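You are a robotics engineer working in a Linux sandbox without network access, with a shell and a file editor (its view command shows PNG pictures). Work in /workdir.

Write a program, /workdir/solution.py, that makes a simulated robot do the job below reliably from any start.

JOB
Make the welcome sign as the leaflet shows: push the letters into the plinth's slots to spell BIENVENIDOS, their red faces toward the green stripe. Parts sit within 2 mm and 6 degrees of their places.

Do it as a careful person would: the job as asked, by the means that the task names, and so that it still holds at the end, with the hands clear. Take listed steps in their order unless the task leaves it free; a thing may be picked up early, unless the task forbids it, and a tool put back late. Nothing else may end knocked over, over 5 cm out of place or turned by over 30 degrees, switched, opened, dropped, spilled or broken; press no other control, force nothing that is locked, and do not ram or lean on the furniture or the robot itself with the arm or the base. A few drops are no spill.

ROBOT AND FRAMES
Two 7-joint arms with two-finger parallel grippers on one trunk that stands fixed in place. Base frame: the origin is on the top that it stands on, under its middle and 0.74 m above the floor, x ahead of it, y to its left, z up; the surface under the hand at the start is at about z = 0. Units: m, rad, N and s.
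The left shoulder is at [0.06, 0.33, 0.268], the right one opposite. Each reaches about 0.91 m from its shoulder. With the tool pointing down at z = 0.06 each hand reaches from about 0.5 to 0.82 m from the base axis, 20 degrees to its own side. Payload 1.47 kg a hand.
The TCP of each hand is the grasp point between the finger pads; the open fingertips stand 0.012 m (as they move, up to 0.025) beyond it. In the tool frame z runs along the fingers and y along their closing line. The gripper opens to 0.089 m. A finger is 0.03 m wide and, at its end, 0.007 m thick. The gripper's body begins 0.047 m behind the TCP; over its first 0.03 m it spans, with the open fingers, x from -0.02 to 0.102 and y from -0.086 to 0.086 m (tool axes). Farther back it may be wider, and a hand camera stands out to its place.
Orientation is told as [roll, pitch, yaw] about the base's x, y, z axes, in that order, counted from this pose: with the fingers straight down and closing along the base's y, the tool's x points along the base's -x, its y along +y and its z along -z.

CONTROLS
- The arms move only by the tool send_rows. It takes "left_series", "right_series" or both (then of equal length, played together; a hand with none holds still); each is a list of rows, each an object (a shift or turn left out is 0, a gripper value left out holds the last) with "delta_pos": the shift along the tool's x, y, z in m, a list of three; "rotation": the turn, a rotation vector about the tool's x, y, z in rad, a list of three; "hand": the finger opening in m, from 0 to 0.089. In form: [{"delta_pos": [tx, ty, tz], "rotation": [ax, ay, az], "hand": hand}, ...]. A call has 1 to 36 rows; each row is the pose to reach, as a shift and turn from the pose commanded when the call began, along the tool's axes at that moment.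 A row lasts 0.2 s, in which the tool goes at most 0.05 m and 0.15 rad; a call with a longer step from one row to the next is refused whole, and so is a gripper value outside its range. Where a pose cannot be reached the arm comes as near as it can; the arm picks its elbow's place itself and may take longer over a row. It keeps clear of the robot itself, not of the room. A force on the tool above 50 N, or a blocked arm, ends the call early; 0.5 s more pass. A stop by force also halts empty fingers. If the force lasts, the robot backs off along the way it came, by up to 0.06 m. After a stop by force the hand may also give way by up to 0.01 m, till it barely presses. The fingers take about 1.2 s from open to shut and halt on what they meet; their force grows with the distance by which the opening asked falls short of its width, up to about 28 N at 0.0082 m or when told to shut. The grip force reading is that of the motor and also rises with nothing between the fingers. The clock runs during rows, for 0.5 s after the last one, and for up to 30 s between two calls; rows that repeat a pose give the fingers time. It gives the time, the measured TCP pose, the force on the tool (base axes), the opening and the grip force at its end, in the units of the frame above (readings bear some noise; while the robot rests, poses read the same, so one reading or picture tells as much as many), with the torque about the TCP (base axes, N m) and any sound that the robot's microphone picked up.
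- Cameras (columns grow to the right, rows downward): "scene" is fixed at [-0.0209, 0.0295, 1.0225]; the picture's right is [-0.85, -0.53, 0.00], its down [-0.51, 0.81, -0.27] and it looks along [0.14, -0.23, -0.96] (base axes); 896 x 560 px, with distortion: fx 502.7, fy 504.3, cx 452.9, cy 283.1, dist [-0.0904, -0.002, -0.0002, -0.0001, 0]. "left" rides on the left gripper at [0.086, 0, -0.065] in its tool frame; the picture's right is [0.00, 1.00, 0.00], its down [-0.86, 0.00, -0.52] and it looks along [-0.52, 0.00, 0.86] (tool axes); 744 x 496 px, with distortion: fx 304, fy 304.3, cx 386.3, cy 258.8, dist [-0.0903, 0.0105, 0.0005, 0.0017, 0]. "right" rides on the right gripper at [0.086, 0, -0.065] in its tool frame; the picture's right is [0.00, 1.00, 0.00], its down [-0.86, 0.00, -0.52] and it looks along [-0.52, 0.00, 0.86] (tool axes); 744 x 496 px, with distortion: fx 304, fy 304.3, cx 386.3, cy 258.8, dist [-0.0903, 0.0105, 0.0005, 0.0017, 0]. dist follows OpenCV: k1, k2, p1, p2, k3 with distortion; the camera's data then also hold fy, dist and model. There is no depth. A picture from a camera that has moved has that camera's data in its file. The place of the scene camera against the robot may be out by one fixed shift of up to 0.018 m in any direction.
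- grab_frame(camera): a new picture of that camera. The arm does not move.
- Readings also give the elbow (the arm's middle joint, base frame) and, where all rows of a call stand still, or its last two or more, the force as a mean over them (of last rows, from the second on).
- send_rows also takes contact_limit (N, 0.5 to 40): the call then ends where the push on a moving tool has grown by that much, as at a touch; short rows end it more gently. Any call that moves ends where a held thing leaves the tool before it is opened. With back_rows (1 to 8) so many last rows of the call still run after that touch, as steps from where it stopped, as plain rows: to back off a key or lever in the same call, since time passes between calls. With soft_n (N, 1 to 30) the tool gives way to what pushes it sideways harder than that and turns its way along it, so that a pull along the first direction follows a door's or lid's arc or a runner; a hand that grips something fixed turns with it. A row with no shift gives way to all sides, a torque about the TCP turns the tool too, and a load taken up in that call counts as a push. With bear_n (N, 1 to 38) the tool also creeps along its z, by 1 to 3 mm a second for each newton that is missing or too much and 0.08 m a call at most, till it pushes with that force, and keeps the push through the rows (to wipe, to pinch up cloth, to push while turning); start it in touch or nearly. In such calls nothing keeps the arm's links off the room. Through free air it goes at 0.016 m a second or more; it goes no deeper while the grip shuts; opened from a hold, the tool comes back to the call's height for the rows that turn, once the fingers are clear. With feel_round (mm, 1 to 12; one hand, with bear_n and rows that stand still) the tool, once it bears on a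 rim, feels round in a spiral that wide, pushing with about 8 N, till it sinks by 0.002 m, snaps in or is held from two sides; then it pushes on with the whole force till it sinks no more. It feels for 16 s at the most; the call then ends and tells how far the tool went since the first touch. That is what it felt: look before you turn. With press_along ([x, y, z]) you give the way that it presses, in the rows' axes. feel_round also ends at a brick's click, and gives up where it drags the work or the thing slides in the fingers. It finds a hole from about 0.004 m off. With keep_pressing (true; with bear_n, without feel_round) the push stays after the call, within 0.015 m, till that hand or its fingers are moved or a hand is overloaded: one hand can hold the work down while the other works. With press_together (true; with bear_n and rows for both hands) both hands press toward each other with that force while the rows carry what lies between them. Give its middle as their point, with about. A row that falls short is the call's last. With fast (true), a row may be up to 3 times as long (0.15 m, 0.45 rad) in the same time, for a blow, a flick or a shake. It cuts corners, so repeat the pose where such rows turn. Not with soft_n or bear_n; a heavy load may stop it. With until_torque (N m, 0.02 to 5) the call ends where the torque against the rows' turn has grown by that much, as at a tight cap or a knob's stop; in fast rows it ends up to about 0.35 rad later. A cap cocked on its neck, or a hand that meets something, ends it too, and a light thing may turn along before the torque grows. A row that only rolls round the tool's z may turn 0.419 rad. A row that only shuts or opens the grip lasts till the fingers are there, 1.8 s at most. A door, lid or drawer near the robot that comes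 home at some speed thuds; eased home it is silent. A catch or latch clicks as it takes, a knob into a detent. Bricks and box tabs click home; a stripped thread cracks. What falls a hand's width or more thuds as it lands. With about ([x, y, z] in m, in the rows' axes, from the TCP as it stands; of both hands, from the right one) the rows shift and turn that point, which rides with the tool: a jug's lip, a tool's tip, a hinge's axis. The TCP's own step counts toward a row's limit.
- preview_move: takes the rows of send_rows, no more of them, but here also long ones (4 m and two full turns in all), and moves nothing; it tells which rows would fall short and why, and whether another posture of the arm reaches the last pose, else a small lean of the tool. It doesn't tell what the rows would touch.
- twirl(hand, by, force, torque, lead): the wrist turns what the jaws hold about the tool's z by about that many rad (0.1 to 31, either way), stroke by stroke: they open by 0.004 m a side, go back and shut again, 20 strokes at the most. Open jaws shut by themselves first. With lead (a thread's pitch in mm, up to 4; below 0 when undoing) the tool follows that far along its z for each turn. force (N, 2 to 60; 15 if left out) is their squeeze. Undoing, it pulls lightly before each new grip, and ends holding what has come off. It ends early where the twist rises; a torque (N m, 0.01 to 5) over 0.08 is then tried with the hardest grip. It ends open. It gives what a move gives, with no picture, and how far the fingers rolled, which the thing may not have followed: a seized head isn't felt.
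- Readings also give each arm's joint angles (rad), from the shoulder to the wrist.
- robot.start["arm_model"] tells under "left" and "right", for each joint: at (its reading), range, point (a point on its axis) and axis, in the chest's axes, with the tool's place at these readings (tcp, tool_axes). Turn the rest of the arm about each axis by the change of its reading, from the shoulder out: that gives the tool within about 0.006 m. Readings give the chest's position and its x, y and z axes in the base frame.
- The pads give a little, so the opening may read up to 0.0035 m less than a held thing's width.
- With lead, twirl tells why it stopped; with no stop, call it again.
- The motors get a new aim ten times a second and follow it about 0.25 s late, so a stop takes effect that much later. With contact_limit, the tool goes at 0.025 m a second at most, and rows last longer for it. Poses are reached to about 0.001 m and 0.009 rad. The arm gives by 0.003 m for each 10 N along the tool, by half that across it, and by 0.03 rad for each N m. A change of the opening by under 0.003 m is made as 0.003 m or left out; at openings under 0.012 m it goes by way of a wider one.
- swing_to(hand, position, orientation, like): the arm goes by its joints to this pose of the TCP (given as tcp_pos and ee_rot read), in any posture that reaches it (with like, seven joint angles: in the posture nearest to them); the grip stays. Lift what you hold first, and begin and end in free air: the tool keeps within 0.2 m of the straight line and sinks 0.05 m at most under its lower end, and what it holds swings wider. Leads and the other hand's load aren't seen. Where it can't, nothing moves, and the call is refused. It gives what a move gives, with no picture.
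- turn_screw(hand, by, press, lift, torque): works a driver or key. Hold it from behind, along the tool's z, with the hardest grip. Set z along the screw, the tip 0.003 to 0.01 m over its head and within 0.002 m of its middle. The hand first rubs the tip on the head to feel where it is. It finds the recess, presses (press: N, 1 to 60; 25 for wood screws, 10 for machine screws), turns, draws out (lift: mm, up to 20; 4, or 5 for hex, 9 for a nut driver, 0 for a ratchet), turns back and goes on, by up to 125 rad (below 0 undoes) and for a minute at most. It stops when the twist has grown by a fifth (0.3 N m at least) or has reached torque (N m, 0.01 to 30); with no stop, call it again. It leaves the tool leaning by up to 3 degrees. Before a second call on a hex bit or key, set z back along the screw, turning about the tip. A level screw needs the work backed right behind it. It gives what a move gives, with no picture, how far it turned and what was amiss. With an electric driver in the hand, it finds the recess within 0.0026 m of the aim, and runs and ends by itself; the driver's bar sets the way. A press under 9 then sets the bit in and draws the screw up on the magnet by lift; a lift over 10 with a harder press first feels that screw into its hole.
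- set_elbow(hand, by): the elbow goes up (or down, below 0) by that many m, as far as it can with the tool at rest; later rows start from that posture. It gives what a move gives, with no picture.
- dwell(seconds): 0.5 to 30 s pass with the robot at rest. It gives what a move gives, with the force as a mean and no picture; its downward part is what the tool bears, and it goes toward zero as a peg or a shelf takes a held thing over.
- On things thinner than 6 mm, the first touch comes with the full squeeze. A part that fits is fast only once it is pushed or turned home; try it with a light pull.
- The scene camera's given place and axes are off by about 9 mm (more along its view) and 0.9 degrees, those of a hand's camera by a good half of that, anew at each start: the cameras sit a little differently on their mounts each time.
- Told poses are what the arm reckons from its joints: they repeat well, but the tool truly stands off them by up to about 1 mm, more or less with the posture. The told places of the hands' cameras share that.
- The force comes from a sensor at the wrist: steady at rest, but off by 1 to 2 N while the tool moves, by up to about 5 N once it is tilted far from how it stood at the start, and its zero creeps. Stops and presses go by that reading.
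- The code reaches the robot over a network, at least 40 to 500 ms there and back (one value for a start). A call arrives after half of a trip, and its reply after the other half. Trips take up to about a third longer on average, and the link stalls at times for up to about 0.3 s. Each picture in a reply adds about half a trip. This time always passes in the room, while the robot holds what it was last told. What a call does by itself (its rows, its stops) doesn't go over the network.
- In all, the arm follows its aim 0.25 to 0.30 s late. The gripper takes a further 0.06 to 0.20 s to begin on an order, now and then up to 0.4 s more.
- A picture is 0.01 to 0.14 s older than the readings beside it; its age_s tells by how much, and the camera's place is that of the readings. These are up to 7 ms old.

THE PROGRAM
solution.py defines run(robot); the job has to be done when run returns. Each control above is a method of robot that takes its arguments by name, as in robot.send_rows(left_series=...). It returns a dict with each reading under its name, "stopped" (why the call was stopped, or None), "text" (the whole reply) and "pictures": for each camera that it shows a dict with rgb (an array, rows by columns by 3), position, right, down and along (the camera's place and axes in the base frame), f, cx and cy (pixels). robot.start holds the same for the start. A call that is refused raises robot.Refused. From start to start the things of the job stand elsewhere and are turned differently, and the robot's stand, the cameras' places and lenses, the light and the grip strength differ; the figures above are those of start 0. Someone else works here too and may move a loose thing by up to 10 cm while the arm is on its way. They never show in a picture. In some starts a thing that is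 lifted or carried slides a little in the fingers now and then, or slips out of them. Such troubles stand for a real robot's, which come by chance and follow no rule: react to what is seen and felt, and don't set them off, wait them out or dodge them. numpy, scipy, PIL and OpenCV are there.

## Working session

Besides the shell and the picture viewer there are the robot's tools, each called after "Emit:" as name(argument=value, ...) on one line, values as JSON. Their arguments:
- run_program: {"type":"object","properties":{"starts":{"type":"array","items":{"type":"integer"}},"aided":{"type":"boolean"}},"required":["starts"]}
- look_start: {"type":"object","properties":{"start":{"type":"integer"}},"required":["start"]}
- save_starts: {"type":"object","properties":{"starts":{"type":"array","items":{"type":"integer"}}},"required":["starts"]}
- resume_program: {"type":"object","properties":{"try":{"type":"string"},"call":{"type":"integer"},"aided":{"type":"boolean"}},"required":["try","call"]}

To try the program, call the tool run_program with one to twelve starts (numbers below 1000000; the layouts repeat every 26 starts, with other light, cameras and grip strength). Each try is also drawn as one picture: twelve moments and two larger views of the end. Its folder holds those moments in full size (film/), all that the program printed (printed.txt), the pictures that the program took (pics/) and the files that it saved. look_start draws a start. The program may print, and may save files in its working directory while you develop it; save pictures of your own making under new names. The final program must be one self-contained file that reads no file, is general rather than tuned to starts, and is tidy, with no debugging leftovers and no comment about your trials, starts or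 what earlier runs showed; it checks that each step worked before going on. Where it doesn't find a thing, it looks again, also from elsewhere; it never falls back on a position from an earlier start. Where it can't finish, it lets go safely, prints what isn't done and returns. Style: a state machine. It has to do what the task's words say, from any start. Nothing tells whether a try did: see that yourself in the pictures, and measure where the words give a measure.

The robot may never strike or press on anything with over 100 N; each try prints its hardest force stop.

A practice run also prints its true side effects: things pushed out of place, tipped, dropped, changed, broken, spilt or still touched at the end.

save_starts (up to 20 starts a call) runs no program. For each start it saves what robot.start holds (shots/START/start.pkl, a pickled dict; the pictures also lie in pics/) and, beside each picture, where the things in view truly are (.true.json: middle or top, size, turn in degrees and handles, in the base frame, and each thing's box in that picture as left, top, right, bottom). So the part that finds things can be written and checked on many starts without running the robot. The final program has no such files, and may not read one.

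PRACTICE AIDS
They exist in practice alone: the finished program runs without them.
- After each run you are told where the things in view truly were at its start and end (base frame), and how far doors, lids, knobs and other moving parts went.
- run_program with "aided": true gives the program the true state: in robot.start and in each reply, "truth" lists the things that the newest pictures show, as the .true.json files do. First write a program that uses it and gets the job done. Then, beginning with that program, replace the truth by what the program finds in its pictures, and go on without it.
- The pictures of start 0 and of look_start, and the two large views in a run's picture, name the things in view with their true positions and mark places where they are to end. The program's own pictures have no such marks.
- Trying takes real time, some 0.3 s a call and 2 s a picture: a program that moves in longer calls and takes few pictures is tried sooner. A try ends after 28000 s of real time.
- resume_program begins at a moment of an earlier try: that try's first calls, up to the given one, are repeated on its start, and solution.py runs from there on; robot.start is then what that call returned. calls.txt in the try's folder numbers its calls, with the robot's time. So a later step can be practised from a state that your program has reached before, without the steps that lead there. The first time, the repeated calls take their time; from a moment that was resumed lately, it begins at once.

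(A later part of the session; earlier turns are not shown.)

```bash
cd /workdir; cat dev/src/c_plan.py dev/src/d_vision.py
```

```text
# ---------------------------------------------------------------------------------------------
# Planning
# ---------------------------------------------------------------------------------------------

ROBOT_MARGIN = 0.02             # what the arm's controller keeps between parts of the robot
AMPLE = 0.022                   # more clearance than this is no better
WORK_HEIGHT = 0.1               # letters on the plinth stand no higher
EASEL_HEIGHT = 0.28
EASEL_SLOPE = np.radians(55)
REACH_AHEAD = 0.55              # the arms stay within the bench's depth ...
REACH_ASIDE = 0.73              # ... and this far to either side


class Space:
    """What the arms have to keep clear of.

    The work lies below WORK_HEIGHT.  Ahead of it, from easel_foot on, room is left for the leaflet
    on its easel, and outside of the left shoulder for whatever else stands on the bench.
    """

    def __init__(self):
        self.easel_foot = 0.27
        self.rng = np.random.default_rng(0)

    def room_clearance(self, points):
        x, y, z = np.moveaxis(points, -1, 0)
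        slope = z * np.cos(EASEL_SLOPE) - (x - self.easel_foot) * np.sin(EASEL_SLOPE)
        easel = np.maximum(slope, z - EASEL_HEIGHT)
        neighbours = np.maximum(0.42 - y, z - 0.2)
        return np.minimum.reduce((z - WORK_HEIGHT, easel, neighbours, REACH_AHEAD - x, REACH_ASIDE - abs(y)))

    def clearance(self, hand, joints, other=None, working=False):
        """The least clearance of each posture.

        other is the other arm's posture, or None to count its column alone.  A working hand has its
        fingers down among the parts.
        """
        joints = np.reshape(joints, (-1, 7))
        a, b = capsule_ends(link_frames(hand, joints))
        i, j = OWN_PAIRS
        own = segment_distance(a[:, i], b[:, i], a[:, j], b[:, j]) - CAPSULE_RADIUS[i] - CAPSULE_RADIUS[j]
        c, d = capsule_ends(link_frames(other_hand(hand), np.zeros(7) if other is None else other))
        fixed = np.column_stack((c[0], d[0], CAPSULE_RADIUS))
        if other is None:
            fixed = np.vstack((fixed[:2], fixed[1] + (0, 0, 0.1, 0, 0, 0, 0.014)))
        fixed = np.vstack((fixed, MAST))
        a, b, radius = a[:, MOVING], b[:, MOVING], CAPSULE_RADIUS[MOVING]
        robot = segment_distance(a[:, :, None], b[:, :, None], fixed[:, :3], fixed[:, 3:6]) - fixed[:, 6]
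        robot = np.minimum(own.min(axis=1), (robot.min(axis=2) - radius).min(axis=1)) - ROBOT_MARGIN
        room = np.minimum(self.room_clearance(a), self.room_clearance(b)) - radius
        if working:
            room = room[:, :-1] + 0.01
        joint_ends = 0.12 * np.minimum(joints - JOINT_LOW, JOINT_HIGH - joints).min(axis=1)
        return np.minimum.reduce((robot, room.min(axis=1), joint_ends))

    def working_postures(self, hand, hover, low, other):
        """The postures at hover from which the tool can go straight to low, and their clearances."""
        tops = postures(hand, hover)
        tops = tops[self.clearance(hand, tops, other, True) > 0]
        if not len(tops):
            return tops, np.zeros(0)
        bottoms = follow(hand, tops, low)
        clearances = np.min([self.clearance(hand, tops + share * (bottoms - tops), other, True)
                             for share in (0, 0.5, 1)], axis=0)
        missed = np.linalg.norm(link_frames(hand, bottoms)[:, TOOL, :3, 3] - low[:3, 3], axis=1)
        good = (clearances > 0) & (missed < 0.001) & (abs(bottoms - tops).max(axis=1) < 0.9)
        return tops[good], clearances[good]

    def swings(self, hand, starts, ends, other, samples):
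        """The least clearance and the cost of each straight way in joint space from starts to ends.

        A way is cheap if the joints turn little and the tool stays low, upright and over the bench.
        """
        starts, ends = np.broadcast_arrays(np.reshape(starts, (-1, 7)), np.reshape(ends, (-1, 7)))
        shares = np.linspace(0, 1, samples + 2)
        joints = starts[:, None] + shares[:, None] * (ends - starts)[:, None]
        tools = link_frames(hand, joints)[:, TOOL].reshape(len(starts), -1, 4, 4)
        tips = tools[..., :3, 3]
        first, last = tips[:, :1], tips[:, -1:]
        stray = segment_distance(tips, tips + 1e-6, first, last + 1e-6).max(axis=1)
        sink = np.minimum(first, last)[:, 0, 2] - tips[..., 2].min(axis=1)
        clearances = np.minimum(0.18 - stray, 0.06 - sink * 1.5)
        usable = clearances > 0
        if usable.any():
            inner = self.clearance(hand, joints[usable, 1:-1], other).reshape(-1, samples)
            clearances[usable] = np.minimum(clearances[usable], inner.min(axis=1))
        x, y, z = np.moveaxis(tips, -1, 0)
        astray = sum(np.maximum(beyond, 0) for beyond in (z - 0.2, 0.13 - x, x - self.easel_foot, abs(y) - 0.55))
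        spans = abs(ends - starts)
        effort = 0.5 + spans.max(axis=1) + 0.1 * spans.sum(axis=1)
        return clearances, effort * (1 + (12 * astray + 2 * (1 + tools[..., 2, 2])).mean(axis=1))

    def route(self, hand, start, goal, other):
        """The postures to swing through from start to goal, the goal included; or None."""
        wanted = min(0.016, *(self.clearance(hand, (start, goal), other) - 0.004))
        (clearance,), (cost,) = self.swings(hand, start, goal, other, 30)
        if clearance > wanted and cost < 3 + abs(goal - start).max():
            return [goal]
        for count in (70, 140, 280):
            nodes = np.vstack((start, goal, self.via_postures(hand, start, goal, other, count)))
            i, j = np.triu_indices(len(nodes), 1)
            tried = (abs(nodes[i] - nodes[j]).max(axis=1) < 2.4) | (i < 2)
            i, j = i[tried], j[tried]
            graph = np.zeros((len(nodes), len(nodes)))
            for part in np.array_split(np.arange(len(i)), len(i) // 500 + 1):
                clearances, costs = self.swings(hand, nodes[i[part]], nodes[j[part]], other, 3)
                graph[i[part], j[part]] = costs * (clearances > wanted)
            while True:
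                onward = dijkstra(graph, directed=False, indices=1, return_predecessors=True)[1]
                if onward[0] < 0:
                    break
                way = [0]
                while way[-1] != 1:
                    way.append(onward[way[-1]])
                way = np.array(way)
                blocked = self.swings(hand, nodes[way[:-1]], nodes[way[1:]], other, 24)[0] <= wanted
                if not blocked.any():
                    return list(nodes[way[1:]])
                graph[way[:-1][blocked], way[1:][blocked]] = graph[way[1:][blocked], way[:-1][blocked]] = 0
        return None

    def via_postures(self, hand, start, goal, other, count):
        """Clear postures from about the way between two others, most of them low and upright."""
        rng, draws = self.rng, count * 40
        shares = np.clip(rng.uniform(-0.2, 1.2, (draws, 1)) + rng.normal(0, 0.2, (draws, 7)), 0, 1)
        spread = rng.uniform(0.1, 0.2 + count / 250, (draws, 1))
        vias = start + shares * (goal - start) + rng.normal(0, spread, shares.shape)
        low = vias[:count * 10]
        tools = link_frames(hand, low)[:, TOOL]
        righting = np.cross(tools[:, :3, 2], -UP) * rng.uniform(0.7, 1.1, (len(low), 1))
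        tools[:, :3, :3] = Rotation.from_rotvec(righting).as_matrix() @ tools[:, :3, :3]
        tools[:, 0, 3] = np.clip(tools[:, 0, 3], 0.15, self.easel_foot + 0.02)
        tools[:, 2, 3] = rng.uniform(0.195, 0.26, len(low))
        groups = []
        for group, share in ((follow(hand, low, tools, 3), 0.6), (vias[count * 10:], 0.4)):
            group = np.clip(group, JOINT_LOW + 0.2, JOINT_HIGH - 0.2)
            group = group[link_frames(hand, group)[:, TOOL, 2, 2] < 0][:count * 8]
            groups.append(group[self.clearance(hand, group, other) > 0.02][:int(count * share)])
        return np.vstack(groups)


def detour(first, second):
    """How much clearance it is worth to be spared the way between two postures."""
    spans = abs(first - second)
    wrist_flips = first[..., 5] * second[..., 5] < 0
    return 0.002 * spans.max(axis=-1) + 0.0006 * spans.sum(axis=-1) + 0.006 * wrist_flips


def other_hand(hand):
    return HANDS[1 - HANDS.index(hand)]


# ---------------------------------------------------------------------------------------------
# Pictures and edge fitting
# ---------------------------------------------------------------------------------------------

class Picture:
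    """One camera picture, balanced to a white bench, with the camera's geometry.

    mount is the camera's true pose against its told one.
    """

    def __init__(self, data, mount=np.eye(4)):
        axes = np.column_stack((data["right"], data["down"], data["along"]))
        self.told = pose(data["position"], Rotation.from_matrix(axes).as_rotvec())
        self.mount = mount
        self.focal = np.array([data["f"], data.get("fy", data["f"])])
        self.centre = np.array([data["cx"], data["cy"]])
        self.distortion = np.array(data.get("dist", np.zeros(5)), float)
        rgb = np.asarray(data["rgb"], np.float32)
        self.size = np.array(rgb.shape[1::-1])
        some = rgb[::6, ::6].reshape(-1, 3)
        bright = some[(some[:, 2] >= np.percentile(some[:, 2], 80)) & (some.max(axis=1) < 253)]
        self.rgb = rgb / np.maximum(np.median(bright if len(bright) else some, axis=0), 1)

    @property
    def frame(self):
        return self.told @ self.mount

    def pixels(self, points):
        """Where points, given in the camera's frame, show in the picture; far outside if they do not."""
        depth = np.maximum(points[..., 2], 1e-3)
        x, y = points[..., 0] / depth, points[..., 1] / depth
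        square = np.minimum(x * x + y * y, 3.0)
        k1, k2, p1, p2, k3 = self.distortion
        scale = 1 + square * (k1 + square * (k2 + square * k3))
        inside = square < 3.0
        u = x * scale + inside * (2 * p1 * x * y + p2 * (square + 2 * x * x))
        v = y * scale + inside * (2 * p2 * x * y + p1 * (square + 2 * y * y))
        return np.clip(np.stack((u, v), axis=-1) * self.focal + self.centre, -2e4, 2e4)

    def project(self, points):
        return self.pixels(apply(inverse(self.frame), points))

    def shows(self, pixels, border=2):
        return ((pixels > border) & (pixels < self.size - 1 - border)).all(axis=-1)

    def rays(self, pixels):
        """The directions, in the base frame, in which these pixels look."""
        matrix = np.array([[self.focal[0], 0, self.centre[0]], [0, self.focal[1], self.centre[1]], [0, 0, 1]])
        flat = cv2.undistortPoints(np.array(pixels, float).reshape(-1, 1, 2), matrix, self.distortion)[:, 0]
        return unit(np.column_stack((flat, np.ones(len(flat)))) @ self.frame[:3, :3].T)

    def on_level(self, pixels, height):
        """The points at this height that the pixels show."""
        rays, eye = self.rays(pixels), self.frame[:3, 3]
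        return eye + rays * ((height - eye[2]) / np.minimum(rays[:, 2], -1e-3))[:, None]

    def colours(self, pixels):
        """The colours at these pixels; black outside of the picture."""
        flat = pixels.reshape(-1, 2).astype(np.float32)
        padded = np.vstack((flat, np.zeros((-len(flat) % 256, 2), np.float32))).reshape(-1, 256, 2)
        found = cv2.remap(self.rgb, padded, None, cv2.INTER_LINEAR).reshape(-1, 3)
        return found[:len(flat)].reshape(*pixels.shape[:-1], 3)

    def colours_at(self, points):
        return self.colours(self.project(points))


def is_tan(rgb):
    r, g, b = np.moveaxis(rgb, -1, 0)
    return (r > 0.22) & (g > 0.66 * r) & (g < 0.98 * r) & (b < 0.68 * r)


def is_green(rgb):
    r, g, b = np.moveaxis(rgb, -1, 0)
    return (g > 1.2 * r + 0.02) & (g > 1.1 * b)


def redness(rgb):
    """About 0 for grey, tan and dark brown, about 1 for the letters' red."""
    r, g, b = np.moveaxis(rgb, -1, 0)
    return (r - 1.3 * g) / (0.55 * r + 0.03)


def is_red(rgb):
    return (redness(rgb) > 0.5) & (rgb[..., 0] > 0.12)


# Points on a thing's edges, in its own frame: where they are, the way along the edge, the way across
# it from the marked side to the other, and the weights of red, green and blue that fall across it.
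Edges = namedtuple("Edges", "points along across weights")
RED_CHANNEL = (1, 0, 0)
WARMTH = (1, 0, -1)


def line_edges(corners, weights, spacing, trim=0.001):
    """Edges along a counter-clockwise outline in the plane z = 0, marked on its inside."""
    corners = np.array(corners, float)
    points, along = [], []
    for start, end in zip(corners, np.roll(corners, -1, axis=0)):
        length = np.linalg.norm(end - start) - 2 * trim
        count = int(np.ceil(length / spacing))
        for share in (np.arange(count) + 0.5) / max(count, 1):
            points.append((*(start + unit(end - start) * (trim + share * length)), 0))
            along.append((*unit(end - start), 0))
    return Edges(np.array(points), np.array(along), np.cross(along, UP), np.tile(weights, (len(points), 1)))


def join_edges(parts):
    return Edges(*(np.concatenate(columns) for columns in zip(*parts)))


def rectangle(x, y, length, width):
    return [(x + a * length / 2, y + b * width / 2) for a, b in ((-1, -1), (1, -1), (1, 1), (-1, 1))]


Matches = namedtuple("Matches", "points pixels normals")


def match_edges(picture, seen_from, edges, reach, marked):
    """Finds a thing's edges within reach pixels of where they are expected.

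    seen_from is the thing's pose in the camera's frame; marked tells the colour on the marked side.
    """
    pixels, ahead, outside = (picture.pixels(apply(seen_from, edges.points + 1e-4 * way))
                              for way in (0, edges.along, edges.across))
    tangents = unit(ahead - pixels)
    normals = tangents[:, ::-1] * (1, -1)
    normals *= np.sign(dot(normals, outside - pixels))[:, None]
    keep = picture.shows(pixels, reach + 4)
    if not keep.any():
        return Matches(np.zeros((0, 3)), np.zeros((0, 2)), np.zeros((0, 2)))
    pixels, tangents, normals = pixels[keep], tangents[keep], normals[keep]
    offsets = np.arange(-reach - 3, reach + 3.01, 0.5)
    lines = pixels[:, None] + offsets[:, None] * normals[:, None]
    profiles = sum(picture.colours(lines + side * tangents[:, None]) for side in (-0.8, 0, 0.8)) / 3
    values = dot(profiles, edges.weights[keep][:, None])
    falls = cv2.GaussianBlur(values[:, :-2] - values[:, 2:], (7, 1), 1.2)
    rows = np.arange(len(falls))
    favoured = falls * (1 - 0.4 * (offsets[1:-1] / (reach + 1)) ** 2)
    peak = favoured[:, 5:-5].argmax(axis=1) + 5
    peak = peak + (falls[rows, peak + 1] > falls[rows, peak]) - (falls[rows, peak - 1] > falls[rows, peak])
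    before, top, after = (falls[rows, peak + step] for step in (-1, 0, 1))
    shift = offsets[peak + 1] + 0.25 * (before - after) / np.minimum(before - 2 * top + after, -1e-9)
    good = (top >= before) & (top >= after) & (top > 0.02) & marked(profiles[rows, peak - 3])
    return Matches(edges.points[keep][good], (pixels + shift[:, None] * normals)[good], normals[good])


def misses(picture, seen_from, matches):
    return dot(picture.pixels(apply(seen_from, matches.points)) - matches.pixels, matches.normals)


Sighting = namedtuple("Sighting", "picture edges marked")


def fit(sightings, poses_for, spreads, reaches):
    """The unknowns that best lay the edges of each sighting onto its picture.

    poses_for(unknowns) gives the pose of each sighted thing in its camera's frame.  The unknowns are
    expected within their spreads of zero.  Also returns the edge points that agree, for each sighting.
    """
    spreads = np.array(spreads, float)
    scaled = np.zeros(len(spreads))
    for reach in reaches:
        matched = [match_edges(s.picture, seen_from, s.edges, reach, s.marked)
                   for s, seen_from in zip(sightings, poses_for(scaled * spreads))]

        def errors(values):
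            return np.concatenate([misses(s.picture, seen_from, matches) for s, seen_from, matches
                                   in zip(sightings, poses_for(values * spreads), matched)])

        now = errors(scaled)
        slopes = np.column_stack([(errors(scaled + step) - now) / 1e-3 for step in 1e-3 * np.eye(len(scaled))])
        for width in np.geomspace(reach, max(reach / 5, 0.5), 6):
            weights = 1 / (1 + (now / width) ** 2) ** 2
            normal = slopes.T @ (weights[:, None] * slopes) + np.eye(len(scaled))
            scaled = scaled - np.linalg.solve(normal, slopes.T @ (weights * now) + scaled)
            now = errors(scaled)
    agreeing = [matches.points[abs(misses(s.picture, seen_from, matches)) < 0.8]
                for s, seen_from, matches in zip(sightings, poses_for(scaled * spreads), matched)]
    return scaled * spreads, agreeing


def nudge(values):
    return pose(values[:3], values[3:6])


def slid(frame, values):
    """The frame, shifted along its x and y and turned about its z."""
    return frame @ pose((values[0], values[1], 0), (0, 0, values[2]))
```

```bash
cd /workdir; cat dev/src/e_plinth.py dev/src/f1_letters.py dev/src/f2_racks.py
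```

```text
# ---------------------------------------------------------------------------------------------
# The plinth.  Its frame lies in the middle of its top, x in reading direction, y away from the stripe.
# ---------------------------------------------------------------------------------------------

WORD = "BIENVENIDOS"
PLINTH_LENGTH, PLINTH_WIDTH, PLINTH_HEIGHT = 0.445, 0.09, 0.038
SLOT_X = np.array([-186.7, -153.2, -121.3, -81.7, -38.6, 1.8, 41.4, 76.1, 109.3, 148.7, 187.5]) / 1000
SLOT_LENGTH, SLOT_WIDTH = 0.014, 0.009
STRIPE_Y, STRIPE_LENGTH, STRIPE_WIDTH = -0.034, 0.405, 0.0058
ARM_ERROR = (0.0005,) * 3 + (0.0012,) * 3
MOUNT_ERROR = (0.006,) * 3 + (0.012,) * 3


def plinth_edges(filled=0):
    """The edges on the plinth's top, without the first slots if these are filled."""
    outline = line_edges(rectangle(0, 0, PLINTH_LENGTH, PLINTH_WIDTH), WARMTH, 0.005, 0.008)
    stripe = rectangle(0, STRIPE_Y, STRIPE_LENGTH, STRIPE_WIDTH)
    slots = [rectangle(x, 0, SLOT_LENGTH, SLOT_WIDTH) for x in SLOT_X[filled:]]
    return join_edges([outline, line_edges(stripe[::-1], RED_CHANNEL, 0.005, 0.0015)]
                      + [line_edges(slot[::-1], RED_CHANNEL, 0.0025, 0.0015) for slot in slots])


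def plinth_likeness(pictures, plinths, filled):
    """How well the pictures bear out each of these poses of the plinth, and how much of it they show."""
    run = np.arange(-0.2, 0.201, 0.008)
    lengthwise = [(x, y) for x in np.linspace(-0.219, 0.219, 56) for y in (-0.022, 0.02, 0.04)]
    between = [(x + side * 0.011, 0) for x in SLOT_X[filled:] for side in (-1, 1)]
    beyond = [(x, y) for x in (-0.226, 0.226) for y in np.linspace(-0.04, 0.04, 9)]
    holes = [(x + side * 0.004, 0) for x in SLOT_X[filled:] for side in (-1, 1)]
    groups = ((lengthwise + between, is_tan, 1), ([(x, STRIPE_Y) for x in run], is_green, 3),
              (beyond, is_tan, -3), ([(x, -0.05) for x in run], is_tan, -1))
    total = np.zeros(len(plinths))
    for picture in pictures:
        def colours(flat):
            points = np.column_stack((np.reshape(flat, (-1, 2)), np.zeros((len(flat), 1)), np.ones(len(flat))))
            return picture.colours_at(np.einsum("nij,kj->nki", plinths[:, :3], points))

        for flat, test, weight in groups:
            total += weight * test(colours(flat)).sum(axis=1)
        if holes:
            rims = colours(between)
            total += 3 * (is_tan(rims) & (colours(holes)[..., 0] < 0.75 * rims[..., 0])).sum(axis=1)
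    return total


def guess_plinth(pictures, filled=0):
    """The plinth's pose to within a few mm, from its green stripe; None if the pictures do not show it."""
    step = 0.002
    grid = np.stack(np.meshgrid(np.arange(0, 0.6, step), np.arange(-0.75, 0.55, step), [PLINTH_HEIGHT],
                                indexing="ij"), axis=-1)[:, :, 0]
    guesses = []
    for picture in pictures:
        green = is_green(picture.colours_at(grid)).astype(np.uint8)
        count, labels = cv2.connectedComponents(cv2.dilate(green, np.ones((3, 3))))
        sizes = np.bincount(labels[green > 0], minlength=count)
        for label in np.argsort(-sizes)[:5]:
            points = grid[(labels == label) & (green > 0)]
            if len(points) < 40:
                continue
            middle = points.mean(axis=0)
            spread, axes = np.linalg.svd(points - middle, full_matrices=False)[1:]
            if spread[1] / np.sqrt(len(points)) > 0.004 or spread[0] < 4 * spread[1]:
                continue
            for sense in (1, -1):
                line = pose(middle, np.arctan2(sense * axes[0, 1], sense * axes[0, 0]) * UP)
                guesses += [line @ pose((x, -STRIPE_Y, 0)) for x in np.arange(-0.2, 0.2, step)]
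    if not guesses:
        return None
    scores = plinth_likeness(pictures, np.array(guesses), filled)
    return guesses[scores.argmax()] if scores.max() > 120 else None


def fit_plinth(picture, plinth, filled, reaches=(6, 3, 2), camera_error=ARM_ERROR):
    """The plinth's pose as this picture shows it, and the points of its edges that bear that out."""
    def poses_for(values):
        return [inverse(picture.frame @ nudge(values[3:])) @ slid(plinth, values)]

    sighting = Sighting(picture, plinth_edges(filled), is_tan)
    values, (agreeing,) = fit([sighting], poses_for, (0.02, 0.02, 0.05) + camera_error, reaches)
    return picture.frame @ poses_for(values)[0], agreeing


def calibrate(pictures, plinth, filled):
    """A hand camera's mount and the plinth's pose, from pictures of the plinth taken from several sides."""
    def poses_for(values):
        placed = raised(slid(plinth, values), values[3])
        return [inverse(picture.told @ nudge(values[4:]) @ nudge(values[10 + 6 * k:])) @ placed
                for k, picture in enumerate(pictures)]

    sightings = [Sighting(picture, plinth_edges(filled), is_tan) for picture in pictures]
    spreads = (0.02, 0.02, 0.05, 0.001) + MOUNT_ERROR + ARM_ERROR * len(pictures)
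    values, agreeing = fit(sightings, poses_for, spreads, (14, 10, 6, 3, 2))
    return nudge(values[4:]), raised(slid(plinth, values), values[3]), agreeing, values


# ---------------------------------------------------------------------------------------------
# The letters.  A letter's frame lies under the middle of its foot bar, x in reading direction,
# y away from the red face, z up.
# ---------------------------------------------------------------------------------------------

THICKNESS, LETTER_HEIGHT = 0.009, 0.061
TAB_WIDTH, TAB_LENGTH = 0.014, 0.012
FOOT_GAP = 0.0005               # between a seated letter's foot bar and the top it stands in
RED = (1, -1, 0)

# The red faces in mm, as x, z, x, z, ...: the outline counter-clockwise, then the holes clockwise.
FACES = {
    "B": [(-17.4, 0, 17.4, 0, 17.4, 5, 8.5, 5, 13.5, 8, 16.5, 13, 17.4, 19, 17, 26, 15.5, 30.5, 12, 34, 15, 37.5,
           16.3, 43, 16.3, 51, 14.5, 56, 10.5, 59.7, 4, 61, -17.4, 61),
          (-3.6, 28.5, 0, 28.5, 3, 26.5, 3.6, 22, 3, 18, 0, 16, -3.6, 16),
          (-3.6, 49.8, 0, 49.8, 2.6, 47.5, 2.6, 41, 0, 39, -3.6, 39)],
    "D": [(-17.2, 0, 17.2, 0, 17.2, 5, 8.5, 5, 13.5, 9, 16.3, 15, 17.2, 22, 17.2, 44, 16, 52, 13, 57, 8.5, 60,
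           3, 61, -17.2, 61),
          (-3.3, 50.3, 0, 50.3, 2.5, 48.5, 3.3, 45, 3.3, 21, 2.5, 17.5, 0, 15.7, -3.3, 15.7)],
    "E": [(-15.9, 0, 15.9, 0, 15.9, 15.5, -2, 15.5, -2, 28, 8.5, 28, 8.5, 39, -2, 39, -2, 50.3, 15, 50.3, 15, 61,
           -15.9, 61)],
    "I": [(-11, 0, 11, 0, 11, 5, 6.9, 5, 6.9, 61, -6.9, 61, -6.9, 5, -11, 5)],
    "N": [(-18.6, 0, 18.6, 0, 18.6, 61, 4.7, 61, 4.7, 30, -3.7, 61, -18.6, 61), (-5, 35, 3.5, 5, -5, 5)],
    "O": [(-17.2, 0, 17.2, 0, 17.2, 5, 8.5, 5, 13.5, 9, 16.3, 15, 17.2, 22, 17.2, 43, 16.2, 51, 13, 57, 7.5, 60.3,
           0, 61.3, -7.5, 60.3, -13, 57, -16.2, 51, -17.2, 43, -17.2, 22, -16.3, 15, -13.5, 9, -8.5, 5, -17.2, 5),
          (-3.5, 47, -1.8, 50.3, 1.8, 50.3, 3.5, 47, 3.5, 18, 1.8, 15, -1.8, 15, -3.5, 18)],
    "S": [(-16.6, 0, 16.6, 0, 16.6, 5, 8.5, 5, 13, 8.5, 15.7, 13, 16.6, 19, 15.5, 26, 11.5, 32, 5, 37.5, -1, 42,
           -3, 46, -2.5, 49.5, 0, 50.8, 2.3, 49, 3, 43.5, 15.8, 43.5, 15.3, 51, 12.5, 57, 7, 60.3, 0, 61.3,
           -7, 60.3, -12.5, 57, -15.8, 51.5, -16.6, 46, -15, 39.5, -11, 34, -4, 28.7, 1.5, 24, 3.2, 19.5, 2.5, 16.5,
           0, 15, -2.7, 16.5, -3.5, 22.8, -16.3, 22.8, -16, 15, -13.5, 9, -8.5, 5, -16.6, 5)],
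    "V": [(-19.4, 0, 19.4, 0, 19.4, 5, 7.8, 5, 19.4, 61, 5.3, 61, 0.3, 26, -4.9, 61, -19.4, 61, -7.8, 5, -19.4, 5)]}
TAB = np.array([(-7, 0), (-7, -10.5), (-5.5, -12), (5.5, -12), (7, -10.5), (7, 0)]) / 1000
FACE_GRID = np.array([(x, z) for x in np.arange(-0.022, 0.0221, 0.002) for z in np.arange(-0.003, 0.0651, 0.002)])
FRONT, BACK = -1, 1


def on_side(flat, side):
    """Points given by their x and z, on the front (red) or back (tan) side of a letter."""
    return np.insert(np.asarray(flat, float), 1, side * THICKNESS / 2, axis=-1)


class Glyph:
    """The shape of one kind of letter."""

    def __init__(self, name):
        self.name = name
        self.loops = [np.reshape(loop, (-1, 2)) / 1000 for loop in FACES[name]]
        self.half_width = self.loops[0][:, 0].max()
        self.rim = np.vstack((self.loops[0], TAB))
        self.cover = np.clip(0.5 + self.depth_inside(FACE_GRID) / 0.002, 0, 1)

    def depth_inside(self, flat):
        """How far each point lies inside of the red face's outline."""
        depths = np.array([[cv2.pointPolygonTest(loop.astype(np.float32) * 1000, tuple(point * 1000), True)
                            for point in flat] for loop in self.loops]) / 1000
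        depths[1:] *= -1
        return depths.min(axis=0)

    def edges(self, side):
        flat = join_edges([line_edges(loop, RED if side == FRONT else WARMTH, 0.002, 0.0007) for loop in self.loops])
        upright = np.array([[1, 0, 0], [0, 0, 1], [0, -1, 0]])
        return Edges(on_side(flat.points[:, :2], side), flat.along @ upright, flat.across @ upright, flat.weights)


GLYPHS = {name: Glyph(name) for name in FACES}


def face_likeness(picture, places, glyphs, side=FRONT):
    """How like each glyph (columns) the picture is at each place of a letter (rows), from -1 to 1."""
    points = on_side(FACE_GRID, side) @ places[:, :3, :3].transpose(0, 2, 1) + places[:, None, :3, 3]
    rgb = picture.colours_at(points)
    paint = (rgb @ RED) * is_red(rgb) if side == FRONT else (rgb @ WARMTH) * is_tan(rgb)
    paint = np.clip(paint / np.maximum(0.7 * np.percentile(paint, 80, axis=1, keepdims=True), 0.06), 0, 1)
    covers = np.array([glyph.cover for glyph in glyphs])
    return unit(paint - paint.mean(axis=1, keepdims=True)) @ unit(covers - covers.mean(axis=1, keepdims=True)).T


def facing(picture, places, side=FRONT):
    """The cosine of the angle at which the camera sees that side of a letter at each place."""
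    middles = places[..., :3, 3] + places[..., :3, 2] * LETTER_HEIGHT / 2
    return side * dot(unit(picture.frame[:3, 3] - middles), places[..., :3, 1])


# ---------------------------------------------------------------------------------------------
# The racks.  A rack's frame lies in the middle of its top, with its slots along x.
# ---------------------------------------------------------------------------------------------

RACK_LENGTH, RACK_WIDTH, RACK_HEIGHT = 0.115, 0.164, 0.018
RACK_SLOTS = [(x, y) for x in (-0.03, 0.03) for y in (-0.06, 0, 0.06)]
HALF_TURN = pose(turn=np.pi * UP)


def is_rack_grey(rgb):
    r, g, b = np.moveaxis(rgb, -1, 0)
    return (b > 1.06 * r + 0.005) & (b < 1.5 * r) & (g > 0.98 * r) & (b > 0.16) & (b < 0.8)


def guess_racks(picture):
    """The poses, to within a few mm, of the grey plates with red or tan letters that the picture shows."""
    step, half = 0.002, 60
    grid = np.stack(np.meshgrid(np.arange(-0.15, 0.65, step), np.arange(-0.85, 0.6, step), [RACK_HEIGHT],
                                indexing="ij"), axis=-1)[:, :, 0]
    rgb = cv2.blur(picture.colours_at(grid), (2, 2))
    grey = is_rack_grey(rgb)
    bench = ~grey & (rgb.min(axis=-1) > 0.5)
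    around = np.stack(np.meshgrid(*[np.arange(-half, half + 1) * step] * 2, indexing="ij"), axis=-1)
    yaws, scores = np.radians(np.arange(0, 180, 3)), []
    for yaw in yaws:
        local = around @ pose(turn=yaw * UP)[:2, :2]
        outside = (abs(local) - (RACK_LENGTH / 2, RACK_WIDTH / 2)).max(axis=-1)
        kernel = ((outside < 0) * 2.0 - (outside < 0.012)).astype(np.float32)
        scores.append(cv2.filter2D(grey.astype(np.float32) - bench, -1, kernel) / (outside < 0).sum())
    best, turns, found = np.max(scores, axis=0), np.argmax(scores, axis=0), []
    while best.max() > 0.45:
        index = np.unravel_index(best.argmax(), best.shape)
        distances = np.linalg.norm(grid - grid[index], axis=-1)
        if is_red(rgb[distances < 0.14]).sum() > 30:
            found.append(pose(grid[index], yaws[turns[index]] * UP))
        best[distances < 0.15] = 0
    return found


def rack_edges(picture, rack):
    """The rim of a rack's top: darker side walls show beyond it toward the camera, the bench elsewhere."""
    edges = line_edges(rectangle(0, 0, RACK_LENGTH, RACK_WIDTH), (0, 0, 1), 0.003, 0.008)
    eye = apply(inverse(rack), picture.frame[:3, 3])
    wall = dot(unit(eye - edges.points), edges.across)
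    clear = (wall > 0.2) | (wall < -0.02)
    return Edges(*(column[clear] for column in edges._replace(weights=edges.weights * np.sign(wall)[:, None])))


def fit_rack(pictures, rack, reaches=(6, 3, 2)):
    """A rack's pose as these pictures show it, and how many points of its rim bear that out."""
    def poses_for(values):
        return [inverse(picture.frame @ nudge(values[3 + 6 * k:])) @ slid(rack, values)
                for k, picture in enumerate(pictures)]

    sightings = [Sighting(picture, rack_edges(picture, rack), is_rack_grey) for picture in pictures]
    values, agreeing = fit(sightings, poses_for, (0.01, 0.01, 0.05) + ARM_ERROR * len(pictures), reaches)
    return slid(rack, values), sum(map(len, agreeing))


def seat(top, x, y=0.0):
    """The pose of a letter that is home in the slot at this point of a plinth's or rack's top."""
    return top @ pose((x, y, FOOT_GAP))


def read_slot(pictures, place):
    """The letter that the pictures show in a slot: its name, its pose and how sure that is; or None."""
    leeway = np.array([pose((x, y, 0)) for x in (-0.0012, 0, 0.0012) for y in (-0.0008, 0, 0.0008)])
    found = []
    for turned in (place, place @ HALF_TURN):
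        total, weights = np.zeros(len(GLYPHS)), 0
        for picture in pictures:
            corners = picture.project(apply(turned, [(x, 0, z) for x in (-0.02, 0.02) for z in (0, LETTER_HEIGHT)]))
            cosine = facing(picture, turned)
            if cosine > 0.15 and picture.shows(corners).all():
                likeness = face_likeness(picture, turned @ leeway, GLYPHS.values()).max(axis=0)
                weight = (cosine * max(likeness.max(), 0.01) ** 3 / np.linalg.norm(picture.frame[:3, 3] - place[:3, 3])) ** 2
                total, weights = total + weight * likeness, weights + weight
        if weights:
            second, first = np.sort(total / weights)[-2:]
            found.append((first, first - second, list(GLYPHS)[total.argmax()], turned))
    return max(found, key=lambda entry: entry[0]) if found else None
```

```bash
cd /workdir; cat dev/src/g_arm.py dev/devlog.py dev/lib.py dev/exp4.py
```

```text
# ---------------------------------------------------------------------------------------------
# Moving the arms
# ---------------------------------------------------------------------------------------------

ROW_SHIFT, ROW_TURN, MOST_ROWS = 0.03, 0.12, 36


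class Blocked(Exception):
    """An arm did not get to where it was sent."""


class Cell:
    """The robot with its newest readings, its two arms and the space they share."""

    def __init__(self, robot):
        self.robot = robot
        self.readings = dict(robot.start)
        self.space = Space()
        self.arms = {hand: Arm(self, hand) for hand in HANDS}

    def call(self, control, **arguments):
        try:
            reply = getattr(self.robot, control)(**arguments)
        except self.robot.Refused as refusal:
            raise Blocked(f"{control} was refused: {refusal}") from None
        self.readings.update(reply)
        return reply

    def scene(self):
        return Picture(self.call("grab_frame", camera="scene")["pictures"]["scene"])


class Arm:
    def __init__(self, cell, hand):
        self.cell = cell
        self.hand = hand
        self.mount = np.eye(4)
        self.aim = self.tool

    def reading(self, name):
        return np.array(self.cell.readings[f"{self.hand}_{name}"], float)

    @property
    def tool(self):
        return tool_pose(self.reading("tcp_pos"), self.reading("ee_rot"))

    @property
    def joints(self):
        return self.reading("joint angles")

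    @property
    def gap(self):
        return float(self.reading("finger_gap"))

    @property
    def other(self):
        return self.cell.arms[other_hand(self.hand)]

    def look(self):
        return Picture(self.cell.call("grab_frame", camera=self.hand)["pictures"][self.hand], self.mount)

    def send(self, rows, **options):
        return self.cell.call("send_rows", **{f"{self.hand}_series": rows}, **options)

    def rows_to(self, target, step=ROW_SHIFT):
        move = inverse(self.aim) @ target
        shift, turn = move[:3, 3], turn_of(move)
        count = int(np.clip(np.ceil(max(np.linalg.norm(shift) / step, np.linalg.norm(turn) / ROW_TURN)), 1, MOST_ROWS))
        return [{"delta_pos": (shift * k / count).tolist(), "rotation": (turn * k / count).tolist()}
                for k in range(1, count + 1)]

    def can_go(self, target):
        reply = self.cell.call("preview_move", **{f"{self.hand}_series": self.rows_to(target)})
        return "fall short" not in reply["text"]

    def go(self, target, step=ROW_SHIFT, **options):
        """Moves the tool straight to a pose.  Returns whether it got there."""
        reply = self.send(self.rows_to(target, step), **options)
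        distance, angle = apart(self.tool, target)
        arrived = not reply["stopped"] and distance < 0.004 and angle < 0.04
        self.aim = target if arrived else self.tool
        return arrived

    def grip(self, opening):
        self.send([{"hand": opening}])

    def swing(self, joints, splits=2):
        """Swings to a posture; in halves, and at last by rows, where the controller finds no way."""
        target = tool_at(self.hand, joints)
        angles = Rotation.from_matrix(target[:3, :3] @ TOOL_DOWN).as_euler("xyz")
        try:
            reply = self.cell.call("swing_to", hand=self.hand, position=target[:3, 3].tolist(),
                                   orientation=angles.tolist(), like=joints.tolist())
        except Blocked:
            if not splits:
                return self.go(target)
            return self.swing((self.joints + joints) / 2, splits - 1) and self.swing(joints, splits - 1)
        arrived = not reply["stopped"] and apart(self.tool, target)[0] < 0.005
        self.aim = target if arrived else self.tool
        return arrived

    def route_to(self, joints):
        return self.cell.space.route(self.hand, self.joints, joints, self.other.joints)

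    def travel(self, joints):
        """Swings to a posture by a clear way."""
        route = self.route_to(joints)
        if route is None:
            raise Blocked(f"the {self.hand} arm has no clear way")
        for via in route:
            if not self.swing(via):
                raise Blocked(f"the {self.hand} arm was stopped on its way")

    def ranked(self, candidates, clearances):
        """The postures that are clear, from the best: far from everything and near to the present one."""
        merit = np.minimum(clearances, AMPLE) - detour(candidates, self.joints)
        order = np.argsort(-merit)
        return candidates[order[clearances[order] > 0]]

    def travel_to(self, tool):
        candidates = postures(self.hand, tool)
        candidates = candidates[abs(candidates[:, 2]) < 1.7]
        found = self.ranked(candidates, self.cell.space.clearance(self.hand, candidates, self.other.joints))
        if not len(found):
            raise Blocked(f"the {self.hand} arm has no clear posture there")
        self.travel(found[0])


import pickle as _pk, time as _tm, traceback as _tb
np.set_printoptions(precision=4, suppress=True, linewidth=220)
_LOG=[];TRUTH={}
_call=Cell.call
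def _logged(self, control, **a):
    t=_tm.process_time()
    try: r=_call(self, control, **a)
    except Blocked as e:
        print('   !!',e);_LOG.append(dict(control=control,args=a,refused=str(e)));raise
    if 'truth' in r: TRUTH['now']=r['truth']
    e=dict(control=control,args=a,reply={k:v for k,v in r.items() if k!='pictures'},tools={h:self.arms[h].tool for h in HANDS},joints={h:self.arms[h].joints for h in HANDS},gaps={h:self.arms[h].gap for h in HANDS},mounts={h:self.arms[h].mount for h in HANDS},n=len(_LOG)+1)
    _LOG.append(e)
    if control=='grab_frame':
        near=[t for t in r.get('truth',[]) if a['camera']!='scene' and 'letter' in t['name'] and np.linalg.norm(np.array(t['centre'])-apply(self.arms[a['camera']].tool,(0,0,0.032)))<0.025]
        print(f"   #{len(_LOG)} pic {a['camera']}", *[(t['name'][-1],t['centre'],t['tilt'],t['foot_top_z']) for t in near])
    elif control=='preview_move':
        print(f"   #{len(_LOG)} preview {r['text'][:200]}")
    else:
        h=a.get('hand') or ('left' if 'left_series' in a else 'right')
        extra=[l[:120] for l in r['text'].split('\n') if not l.startswith(('left_','right_','clock','chest','head','pictures','truth','stopped')) and 'joints allow' not in l]
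        mm=lambda v:' '.join('%.1f'%(x*1000) for x in v)
        print(f"   #{len(_LOG)} {r['clock']} {control[:5]} {h[0]} [{mm(r[h+'_tcp_pos'])}] [{' '.join('%.1f'%x for x in np.degrees(r[h+'_ee_rot']))}] F{r[h+'_force']} g{r[h+'_finger_gap']*1000:.1f}", f"q{np.round(r[h+'_joint angles'],1).tolist()}".replace(' ','') if control=='swing_to' else '', ' '.join(f'{k[:4]}={v}' for k,v in a.items() if k in('contact_limit','bear_n','feel_round','soft_n')), (r['stopped'] or '').split(': ',1)[-1].split(';')[0][:70], *extra)
    return r
Cell.call=_logged
def _save(): _pk.dump(_LOG,open('log.pkl','wb'))
def run(robot):
    try: _run(robot)
    except Exception: print(_tb.format_exc())
    _save()
def down(x,y,z,yaw,pitch=0,roll=0): return tool_pose((x,y,z),np.radians([roll,pitch,yaw]))
import glob,json,pickle,sys,time,os
from PIL import Image
exec(''.join(open(f).read() for f in sorted(glob.glob('/workdir/dev/src/*.py'))))
np.set_printoptions(precision=4, suppress=True, linewidth=220)
def load(path,mount=np.eye(4)):
    d=json.load(open(path[:-4]+'.json'));d['rgb']=np.array(Image.open(path).convert('RGB'))
    p=Picture(d,mount);p.path=path;p.raw=d['rgb'];return p
def pics(run,cam): return [load(f) for f in sorted(glob.glob(f'/workdir/runs/{run}/pics/*_{cam}.png'))]
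def yaw_of(P): return np.degrees(np.arctan2(P[1,0],P[0,0]))
def draw(p,pts,sc=2,col=(255,0,255),img=None):
    if img is None: img=cv2.resize(p.raw[...,::-1],None,fx=sc,fy=sc,interpolation=cv2.INTER_CUBIC)
    for u,v in p.project(pts): cv2.circle(img,(int(((u+.5)*sc-.5)*16),int(((v+.5)*sc-.5)*16)),12,col,-1,cv2.LINE_AA,4)
    return img
def runlog(run):
    log=pickle.load(open(f'/workdir/runs/{run}/log.pkl','rb'))
    fs=sorted(glob.glob(f'/workdir/runs/{run}/pics/*.png'),key=lambda f:int(os.path.basename(f).split('_')[0]));fs=[f for f in fs if '/000_' not in f]
    g=[e for e in log if e['control']=='grab_frame']
    assert len(g)==len(fs),(len(g),len(fs))
    for e,f in zip(g,fs): e['file']=f;e['cam']=e['args']['camera']
    return log
def pic_of(e,mount=None): return load(e['file'],(e['mounts'].get(e['cam'],np.eye(4)) if mount is None else mount))
sys.path.append('/workdir/dev');from mont import mont
GRASP=pose((0,0,0.051))@np.diag([1,-1,-1,1.])
PARK=np.array([-2.3,-0.1,0,2.0,0,1.25,0.8])
def best(A,hover,low):
    q,c=A.cell.space.working_postures(A.hand,hover,low,A.other.joints)
    return A.ranked(q,c)[0]
def frame(o,x,z):
    F=pose(o);F[:3,:3]=np.column_stack((unit(np.array(x,float)),np.cross(unit(np.array(z,float)),unit(np.array(x,float))),unit(np.array(z,float))));return F
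def _run(robot):
    c=Cell(robot);L,R=c.arms['left'],c.arms['right']
    L.grip(0.03);R.grip(0.03)
    t=L.tool;L.go(raised(t,max(0,0.36-t[2,3])));L.go(down(0.3,0.05,0.33,0))
    L.travel_to(down(0.2,0.1,0.28,0));p1=L.look()
    P=guess_plinth([p1]);x,y=P[:2,3]
    c.space.easel_foot=max(apply(P,[(a,b,0) for a in(-.2225,.2225) for b in (-.045,.045)])[:,0])
    for A in (L,R):
        ps=[]
        for v in [(x+0.03,y+0.1,0.22,0),(x,y+0.1,0.2,90),(x-0.02,y+0.1,0.22,180)]:
            A.travel_to(down(*v));ps.append(A.look())
        A.mount,P,ag,v=calibrate(ps,guess_plinth(ps[:1]),0);print('mount',v[4:10],P[:3,3])
        if A is L: L.travel_to(down(0.28,0.25,0.3,0))
    for name,xy,A in [('B',(.175,-.52),R),('I',(.175,-.46),R),('E',(.235,-.52),R),('D',(.115,-.52),R),('N',(.175,.15),L),('V',(.115,.21),L),('O',(.235,.21),L),('S',(.115,.15),L)]:
      try:
        O=A.other;sg=1 if A is R else -1
        O.travel_to(down(0.28,sg*0.2,0.3,0))
        print(name);A.grip(0.03)
        g=pose((*xy,0.019),(0,0,-np.pi/2))@GRASP;h=raised(g,0.12)
        A.travel(best(A,h,g))
        A.go(raised(g,0.03));A.go(g,step=0.01,contact_limit=8);A.grip(0.0)
        A.go(raised(g,0.02),step=0.005);A.go(h);A.look();qh=A.joints
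        F=frame((0.26,0,0.22),(-sg,0,0),(0,-sg,1))
        A.travel_to(F@GRASP);A.look()
        E=F@frame((0,0,0.016),(0,0,-1),(0,1,0))
        O.grip(0.06)
        O.travel_to(E@pose((-0.04,0,-0.13)))
        O.go(E@pose((-0.045,0,-0.07)));O.look()
        O.go(E@pose((0,0,-0.05)));O.look()
        if name=='B':
            for dz in (0.02,0.0):
              for d in (0.035,0.025,0.018):
                if O.go(E@pose((dz,0,-d)),contact_limit=4): O.look();A.look()
        O.go(E@pose((0,0,-0.13)))
        A.travel(qh);A.go(h);A.go(raised(g,0.018));A.go(raised(g,-0.001),step=0.002,contact_limit=4)
        if A.tool[2,3]>g[2,3]+0.008: A.send([{}]*4,bear_n=10,feel_round=5);A.aim=A.tool
        A.look();A.grip(0.03);A.go(h)
      except Blocked as e: print('blocked',e);return
```

View /workdir/start0/pics/000_scene.png

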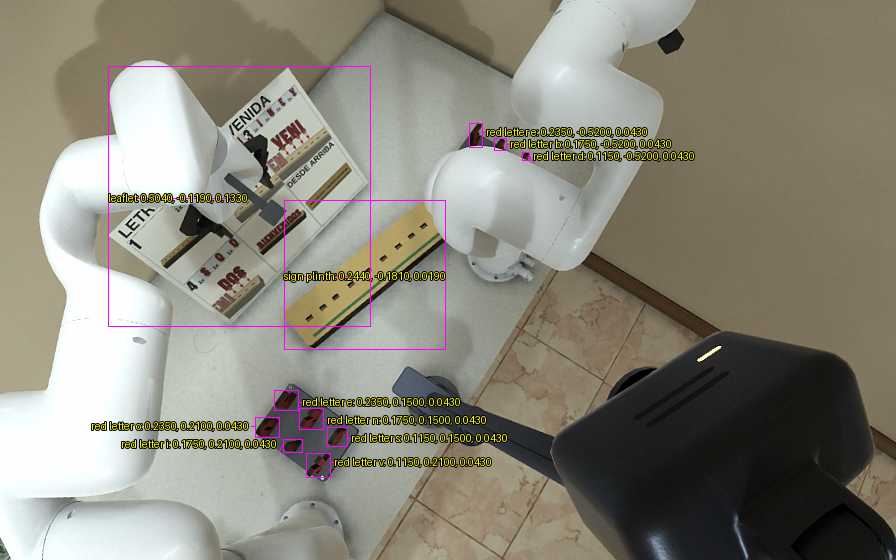

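```bash
cd /workdir; cat dev/mont.py; ls runs/013_start0 runs/013_start0/pics | head -80; ls runs/008_start30/pics; cat /tmp/t12.py; head -c 1500 runs/008_start30/printed.txt
```

```text
import cv2,numpy as np,sys,pickle
def mont(files,out,cols,sc=1.0):
    ims=[cv2.imread(f) for f in files]
    ims=[cv2.resize(i,None,fx=sc,fy=sc,interpolation=cv2.INTER_AREA) for i in ims]
    h=max(i.shape[0] for i in ims);w=max(i.shape[1] for i in ims)
    rows=(len(ims)+cols-1)//cols
    M=np.zeros((rows*h,cols*w,3),np.uint8)
    for k,i in enumerate(ims):
        M[k//cols*h:k//cols*h+i.shape[0],k%cols*w:k%cols*w+i.shape[1]]=i
    cv2.imwrite(out,M)
if __name__=='__main__':
    mont(sys.argv[4:],sys.argv[1],int(sys.argv[2]),float(sys.argv[3]))
runs/013_start0:
calls.txt
film
film.png
log.pkl
pics
printed.txt
solution.py

runs/013_start0/pics:
000_left.json
000_left.png
000_right.json
000_right.png
000_scene.json
000_scene.png
007_left.json
007_left.png
009_left.json
009_left.png
012_left.json
012_left.png
014_left.json
014_left.png
021_right.json
021_right.png
023_right.json
023_right.png
028_right.json
028_right.png
041_right.json
041_right.png
045_right.json
045_right.png
050_left.json
050_left.png
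052_left.json
052_left.png
054_left.json
054_left.png
055_right.json
055_right.png
057_left.json
057_left.png
058_right.json
058_right.png
061_left.json
061_left.png
062_right.json
062_right.png
064_left.json
064_left.png
065_right.json
065_right.png
067_left.json
067_left.png
068_right.json
068_right.png
070_left.json
070_left.png
071_right.json
071_right.png
079_right.json
079_right.png
094_right.json
094_right.png
098_right.json
098_right.png
103_left.json
103_left.png
105_left.json
105_left.png
116_right.json
116_right.png
130_right.json
130_right.png
134_right.json
134_right.png
138_left.json
138_left.png
000_left.json
000_left.png
000_right.json
000_right.png
000_scene.json
000_scene.png
007_left.json
007_left.png
009_right.json
009_right.png
011_left.json
011_left.png
014_left.json
014_left.png
016_left.json
016_left.png
018_right.json
018_right.png
020_right.json
020_right.png
023_right.json
023_right.png
032_left.json
032_left.png
035_left.json
035_left.png
039_left.json
039_left.png
042_left.json
042_left.png
045_left.json
045_left.png
047_left.json
047_left.png
056_right.json
056_right.png
059_right.json
059_right.png
062_right.json
062_right.png
064_right.json
064_right.png
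exec(open('/workdir/dev/lib.py').read())
cal=pickle.load(open('/tmp/cal.pkl','rb'))
for run in ['008_start9','008_start30','008_start44']:
  for cam in HANDS:
    ps=pics(run,cam);M,P,v=cal[run,cam]
    for p in ps: p.mount=M
    t=time.time();gs=guess_racks(ps[1]);t=time.time()-t
    for g in gs:
        R,n=fit_rack(ps[1:2],g);R3,n3=fit_rack(ps[1:5],R)
        print(run,cam,round(t,1),g[:2,3],yaw_of(g).round(1),'|',R[:2,3],yaw_of(R).round(2),n,'|',R3[:2,3],yaw_of(R3).round(2),n3)
        for k in (1,2,3):
            o=[read_slot(ps[k:k+1],seat(R3,*s)) for s in RACK_SLOTS]
            print('    ',k,*['%s %.2f %.2f |'%(r[2],r[0],r[1]) if r else 'none        |' for r in o])
   #1 1.6 send_ l [0.3846, -0.0727, 0.345] [0.0, 0.0, 0.0] F[-0.1, -0.1, 0.1] gap 0.0296 0.0 q[0.78, 0.14, 0.12, 1.54, -0.02, 1.47, -2.24]   
   #2 3.2 send_ r [0.0663, -0.6238, 0.2994] [0.0, 0.0, 0.0] F[-0.1, -0.2, 0.0] gap 0.03 0.2 q[-1.41, -0.65, -0.1, 2.4, -0.06, 1.39, 1.66]   
   #3 4.0 send_ l [0.3844, -0.0726, 0.3598] [0.0, 0.0, 0.0] F[0.0, -0.2, 0.1] gap 0.0296 0.0 q[0.78, 0.15, 0.12, 1.49, -0.02, 1.51, -2.24]   
   #4 5.8 send_ l [0.2995, 0.0503, 0.3298] [-0.002, 0.0, 0.0] F[0.0, -0.5, 0.7] gap 0.0296 0.0 q[0.75, -0.38, 0.09, 2.12, 0.04, 1.4, -2.31]   
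   #5 7.2 swing l [0.2, 0.1004, 0.2797] [0.0, 0.0, 0.0] F[0.0, 0.0, 0.8] gap 0.0296 0.0 q[0.82, -0.75, 0.15, 2.51, 0.1, 1.37, -2.23]   
   #6 pic left
   #7 8.7 swing r [0.2502, -0.4999, 0.2796] [-0.004, 0.003, 0.0] F[-0.4, -0.1, 0.1] gap 0.03 0.1 q[-1.27, -0.87, 0.38, 2.53, 0.28, 1.45, 2.09]   
   #8 pic right
guess [[-0.3056 -0.9522  0.      0.2321]
 [ 0.9522 -0.3056  0.     -0.1229]
 [ 0.      0.      1.      0.038 ]
 [ 0.      0.      0.      1.    ]]
{'name': 'sign plinth', 'centre': [0.233, -0.121, 0.019], 'size': [0.445, 0.09, 0.038], 'yaw': 108.0, 'tilt': 0, 'foot_top_z': [0.0, 0.038]}
   #9 10.1 swing l [0.1197, 0.1598, 0.2396] [0.0, -0.002, 0.0] F[-0.2, 0.1, 0.4] gap 0.0296 0.0 q[1.02, -1.15, 0.14, 2.79, 0.13, 1.5, -2.07]   
   #10 pic left
   #11 11.8 swing l [0.1598, 0.1601, 0.2102] [0.0, -0.351, -0.002] F[0.1, 0.3, 0.5] gap 0.0296 0.1 q[1.71, -1.23, -0.19, 2.93, -0.53, 1.48, -1.44]   
   #12 pic left
   #1
```

```bash
cd /workdir; python3 dev/mont.py /tmp/m1.png 3 0.7 runs/008_start30/pics/{009_right,018_right,020_right,023_right,007_left,011_left}.png runs/008_start44/pics/009_right.png runs/008_start44/pics/007_left.png runs/008_start44/pics/011_left.png; cat dev/exp1.py | head -50
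```

```text
def run(robot):
    try: _run(robot)
    except Exception: print(_tb.format_exc())
    _save()
def down(x,y,z,yaw,pitch=0,roll=0): return tool_pose((x,y,z),np.radians([roll,pitch,yaw]))
def _run(robot):
    c=Cell(robot);L,R=c.arms['left'],c.arms['right']
    L.grip(0.03);R.grip(0.03)
    t=L.tool;L.go(raised(t,max(0,0.36-t[2,3])));L.go(down(0.3,0.05,0.33,0))
    L.travel_to(down(0.2,0.1,0.28,0));p1=L.look()
    R.travel_to(down(0.25,-0.5,0.28,0));p2=R.look()
    P=guess_plinth([p1,p2]);print('guess',P)
    t=TRUTH['now'][0];print(t)
    P=pose(np.array(t['centre'])*[1,1,2],(0,0,np.radians(t['yaw'])))
    x,y=P[:2,3]
    def views(A,V):
        for v in V:
            try: A.travel_to(down(*v));A.look()
            except Blocked as e: print('blocked',v,e)
    views(L,[(0.12,0.16,0.24,0),(0.16,0.16,0.21,0,-20),(0.175,0.15,0.2,90)])
    views(R,[(0.10,-0.55,0.24,0),(0.16,-0.55,0.21,0,-20),(0.175,-0.52,0.2,90)])
    R.travel(np.array([1.7,0.0,-2.6,2.3,2.6,-1.0,0]))
    views(L,[(x,y+0.1,0.2,90),(x+0.03,y+0.1,0.22,0),(x,y+0.05,0.2,-90),(x,y+0.15,0.24,-90,-20),(x,y+0.2,0.24,90,-20),(x-0.02,y+0.1,0.22,180)])
    L.travel_to(down(0.3,0.3,0.3,0))
    views(R,[(x,y+0.1,0.2,90),(x+0.03,y+0.1,0.22,0),(x,y+0.05,0.2,-90),(x,y,0.24,-90,-20),(x,y+0.2,0.24,90,-20),(x-0.02,y+0.1,0.22,180)])[ WARN:0@0.083] global loadsave.cpp:275 findDecoder imread_('runs/008_start44/pics/011_left.png'): can't open/read file: check file path/integrity
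Traceback (most recent call last):
  File "/workdir/dev/mont.py", line 12, in <module>
    mont(sys.argv[4:],sys.argv[1],int(sys.argv[2]),float(sys.argv[3]))
    ~~~~^^^^^^^^^^^^^^^^^^^^^^^^^^^^^^^^^^^^^^^^^^^^^^^^^^^^^^^^^^^^^^
  File "/workdir/dev/mont.py", line 4, in mont
    ims=[cv2.resize(i,None,fx=sc,fy=sc,interpolation=cv2.INTER_AREA) for i in ims]
         ~~~~~~~~~~^^^^^^^^^^^^^^^^^^^^^^^^^^^^^^^^^^^^^^^^^^^^^^^^^
cv2.error: OpenCV(4.12.0) /io/opencv/modules/imgproc/src/resize.cpp:4208: error: (-215:Assertion failed) !ssize.empty() in function 'resize'
```

View /tmp/m1.png

```text
The path /tmp/m1.png does not exist. Please provide a valid path.
```

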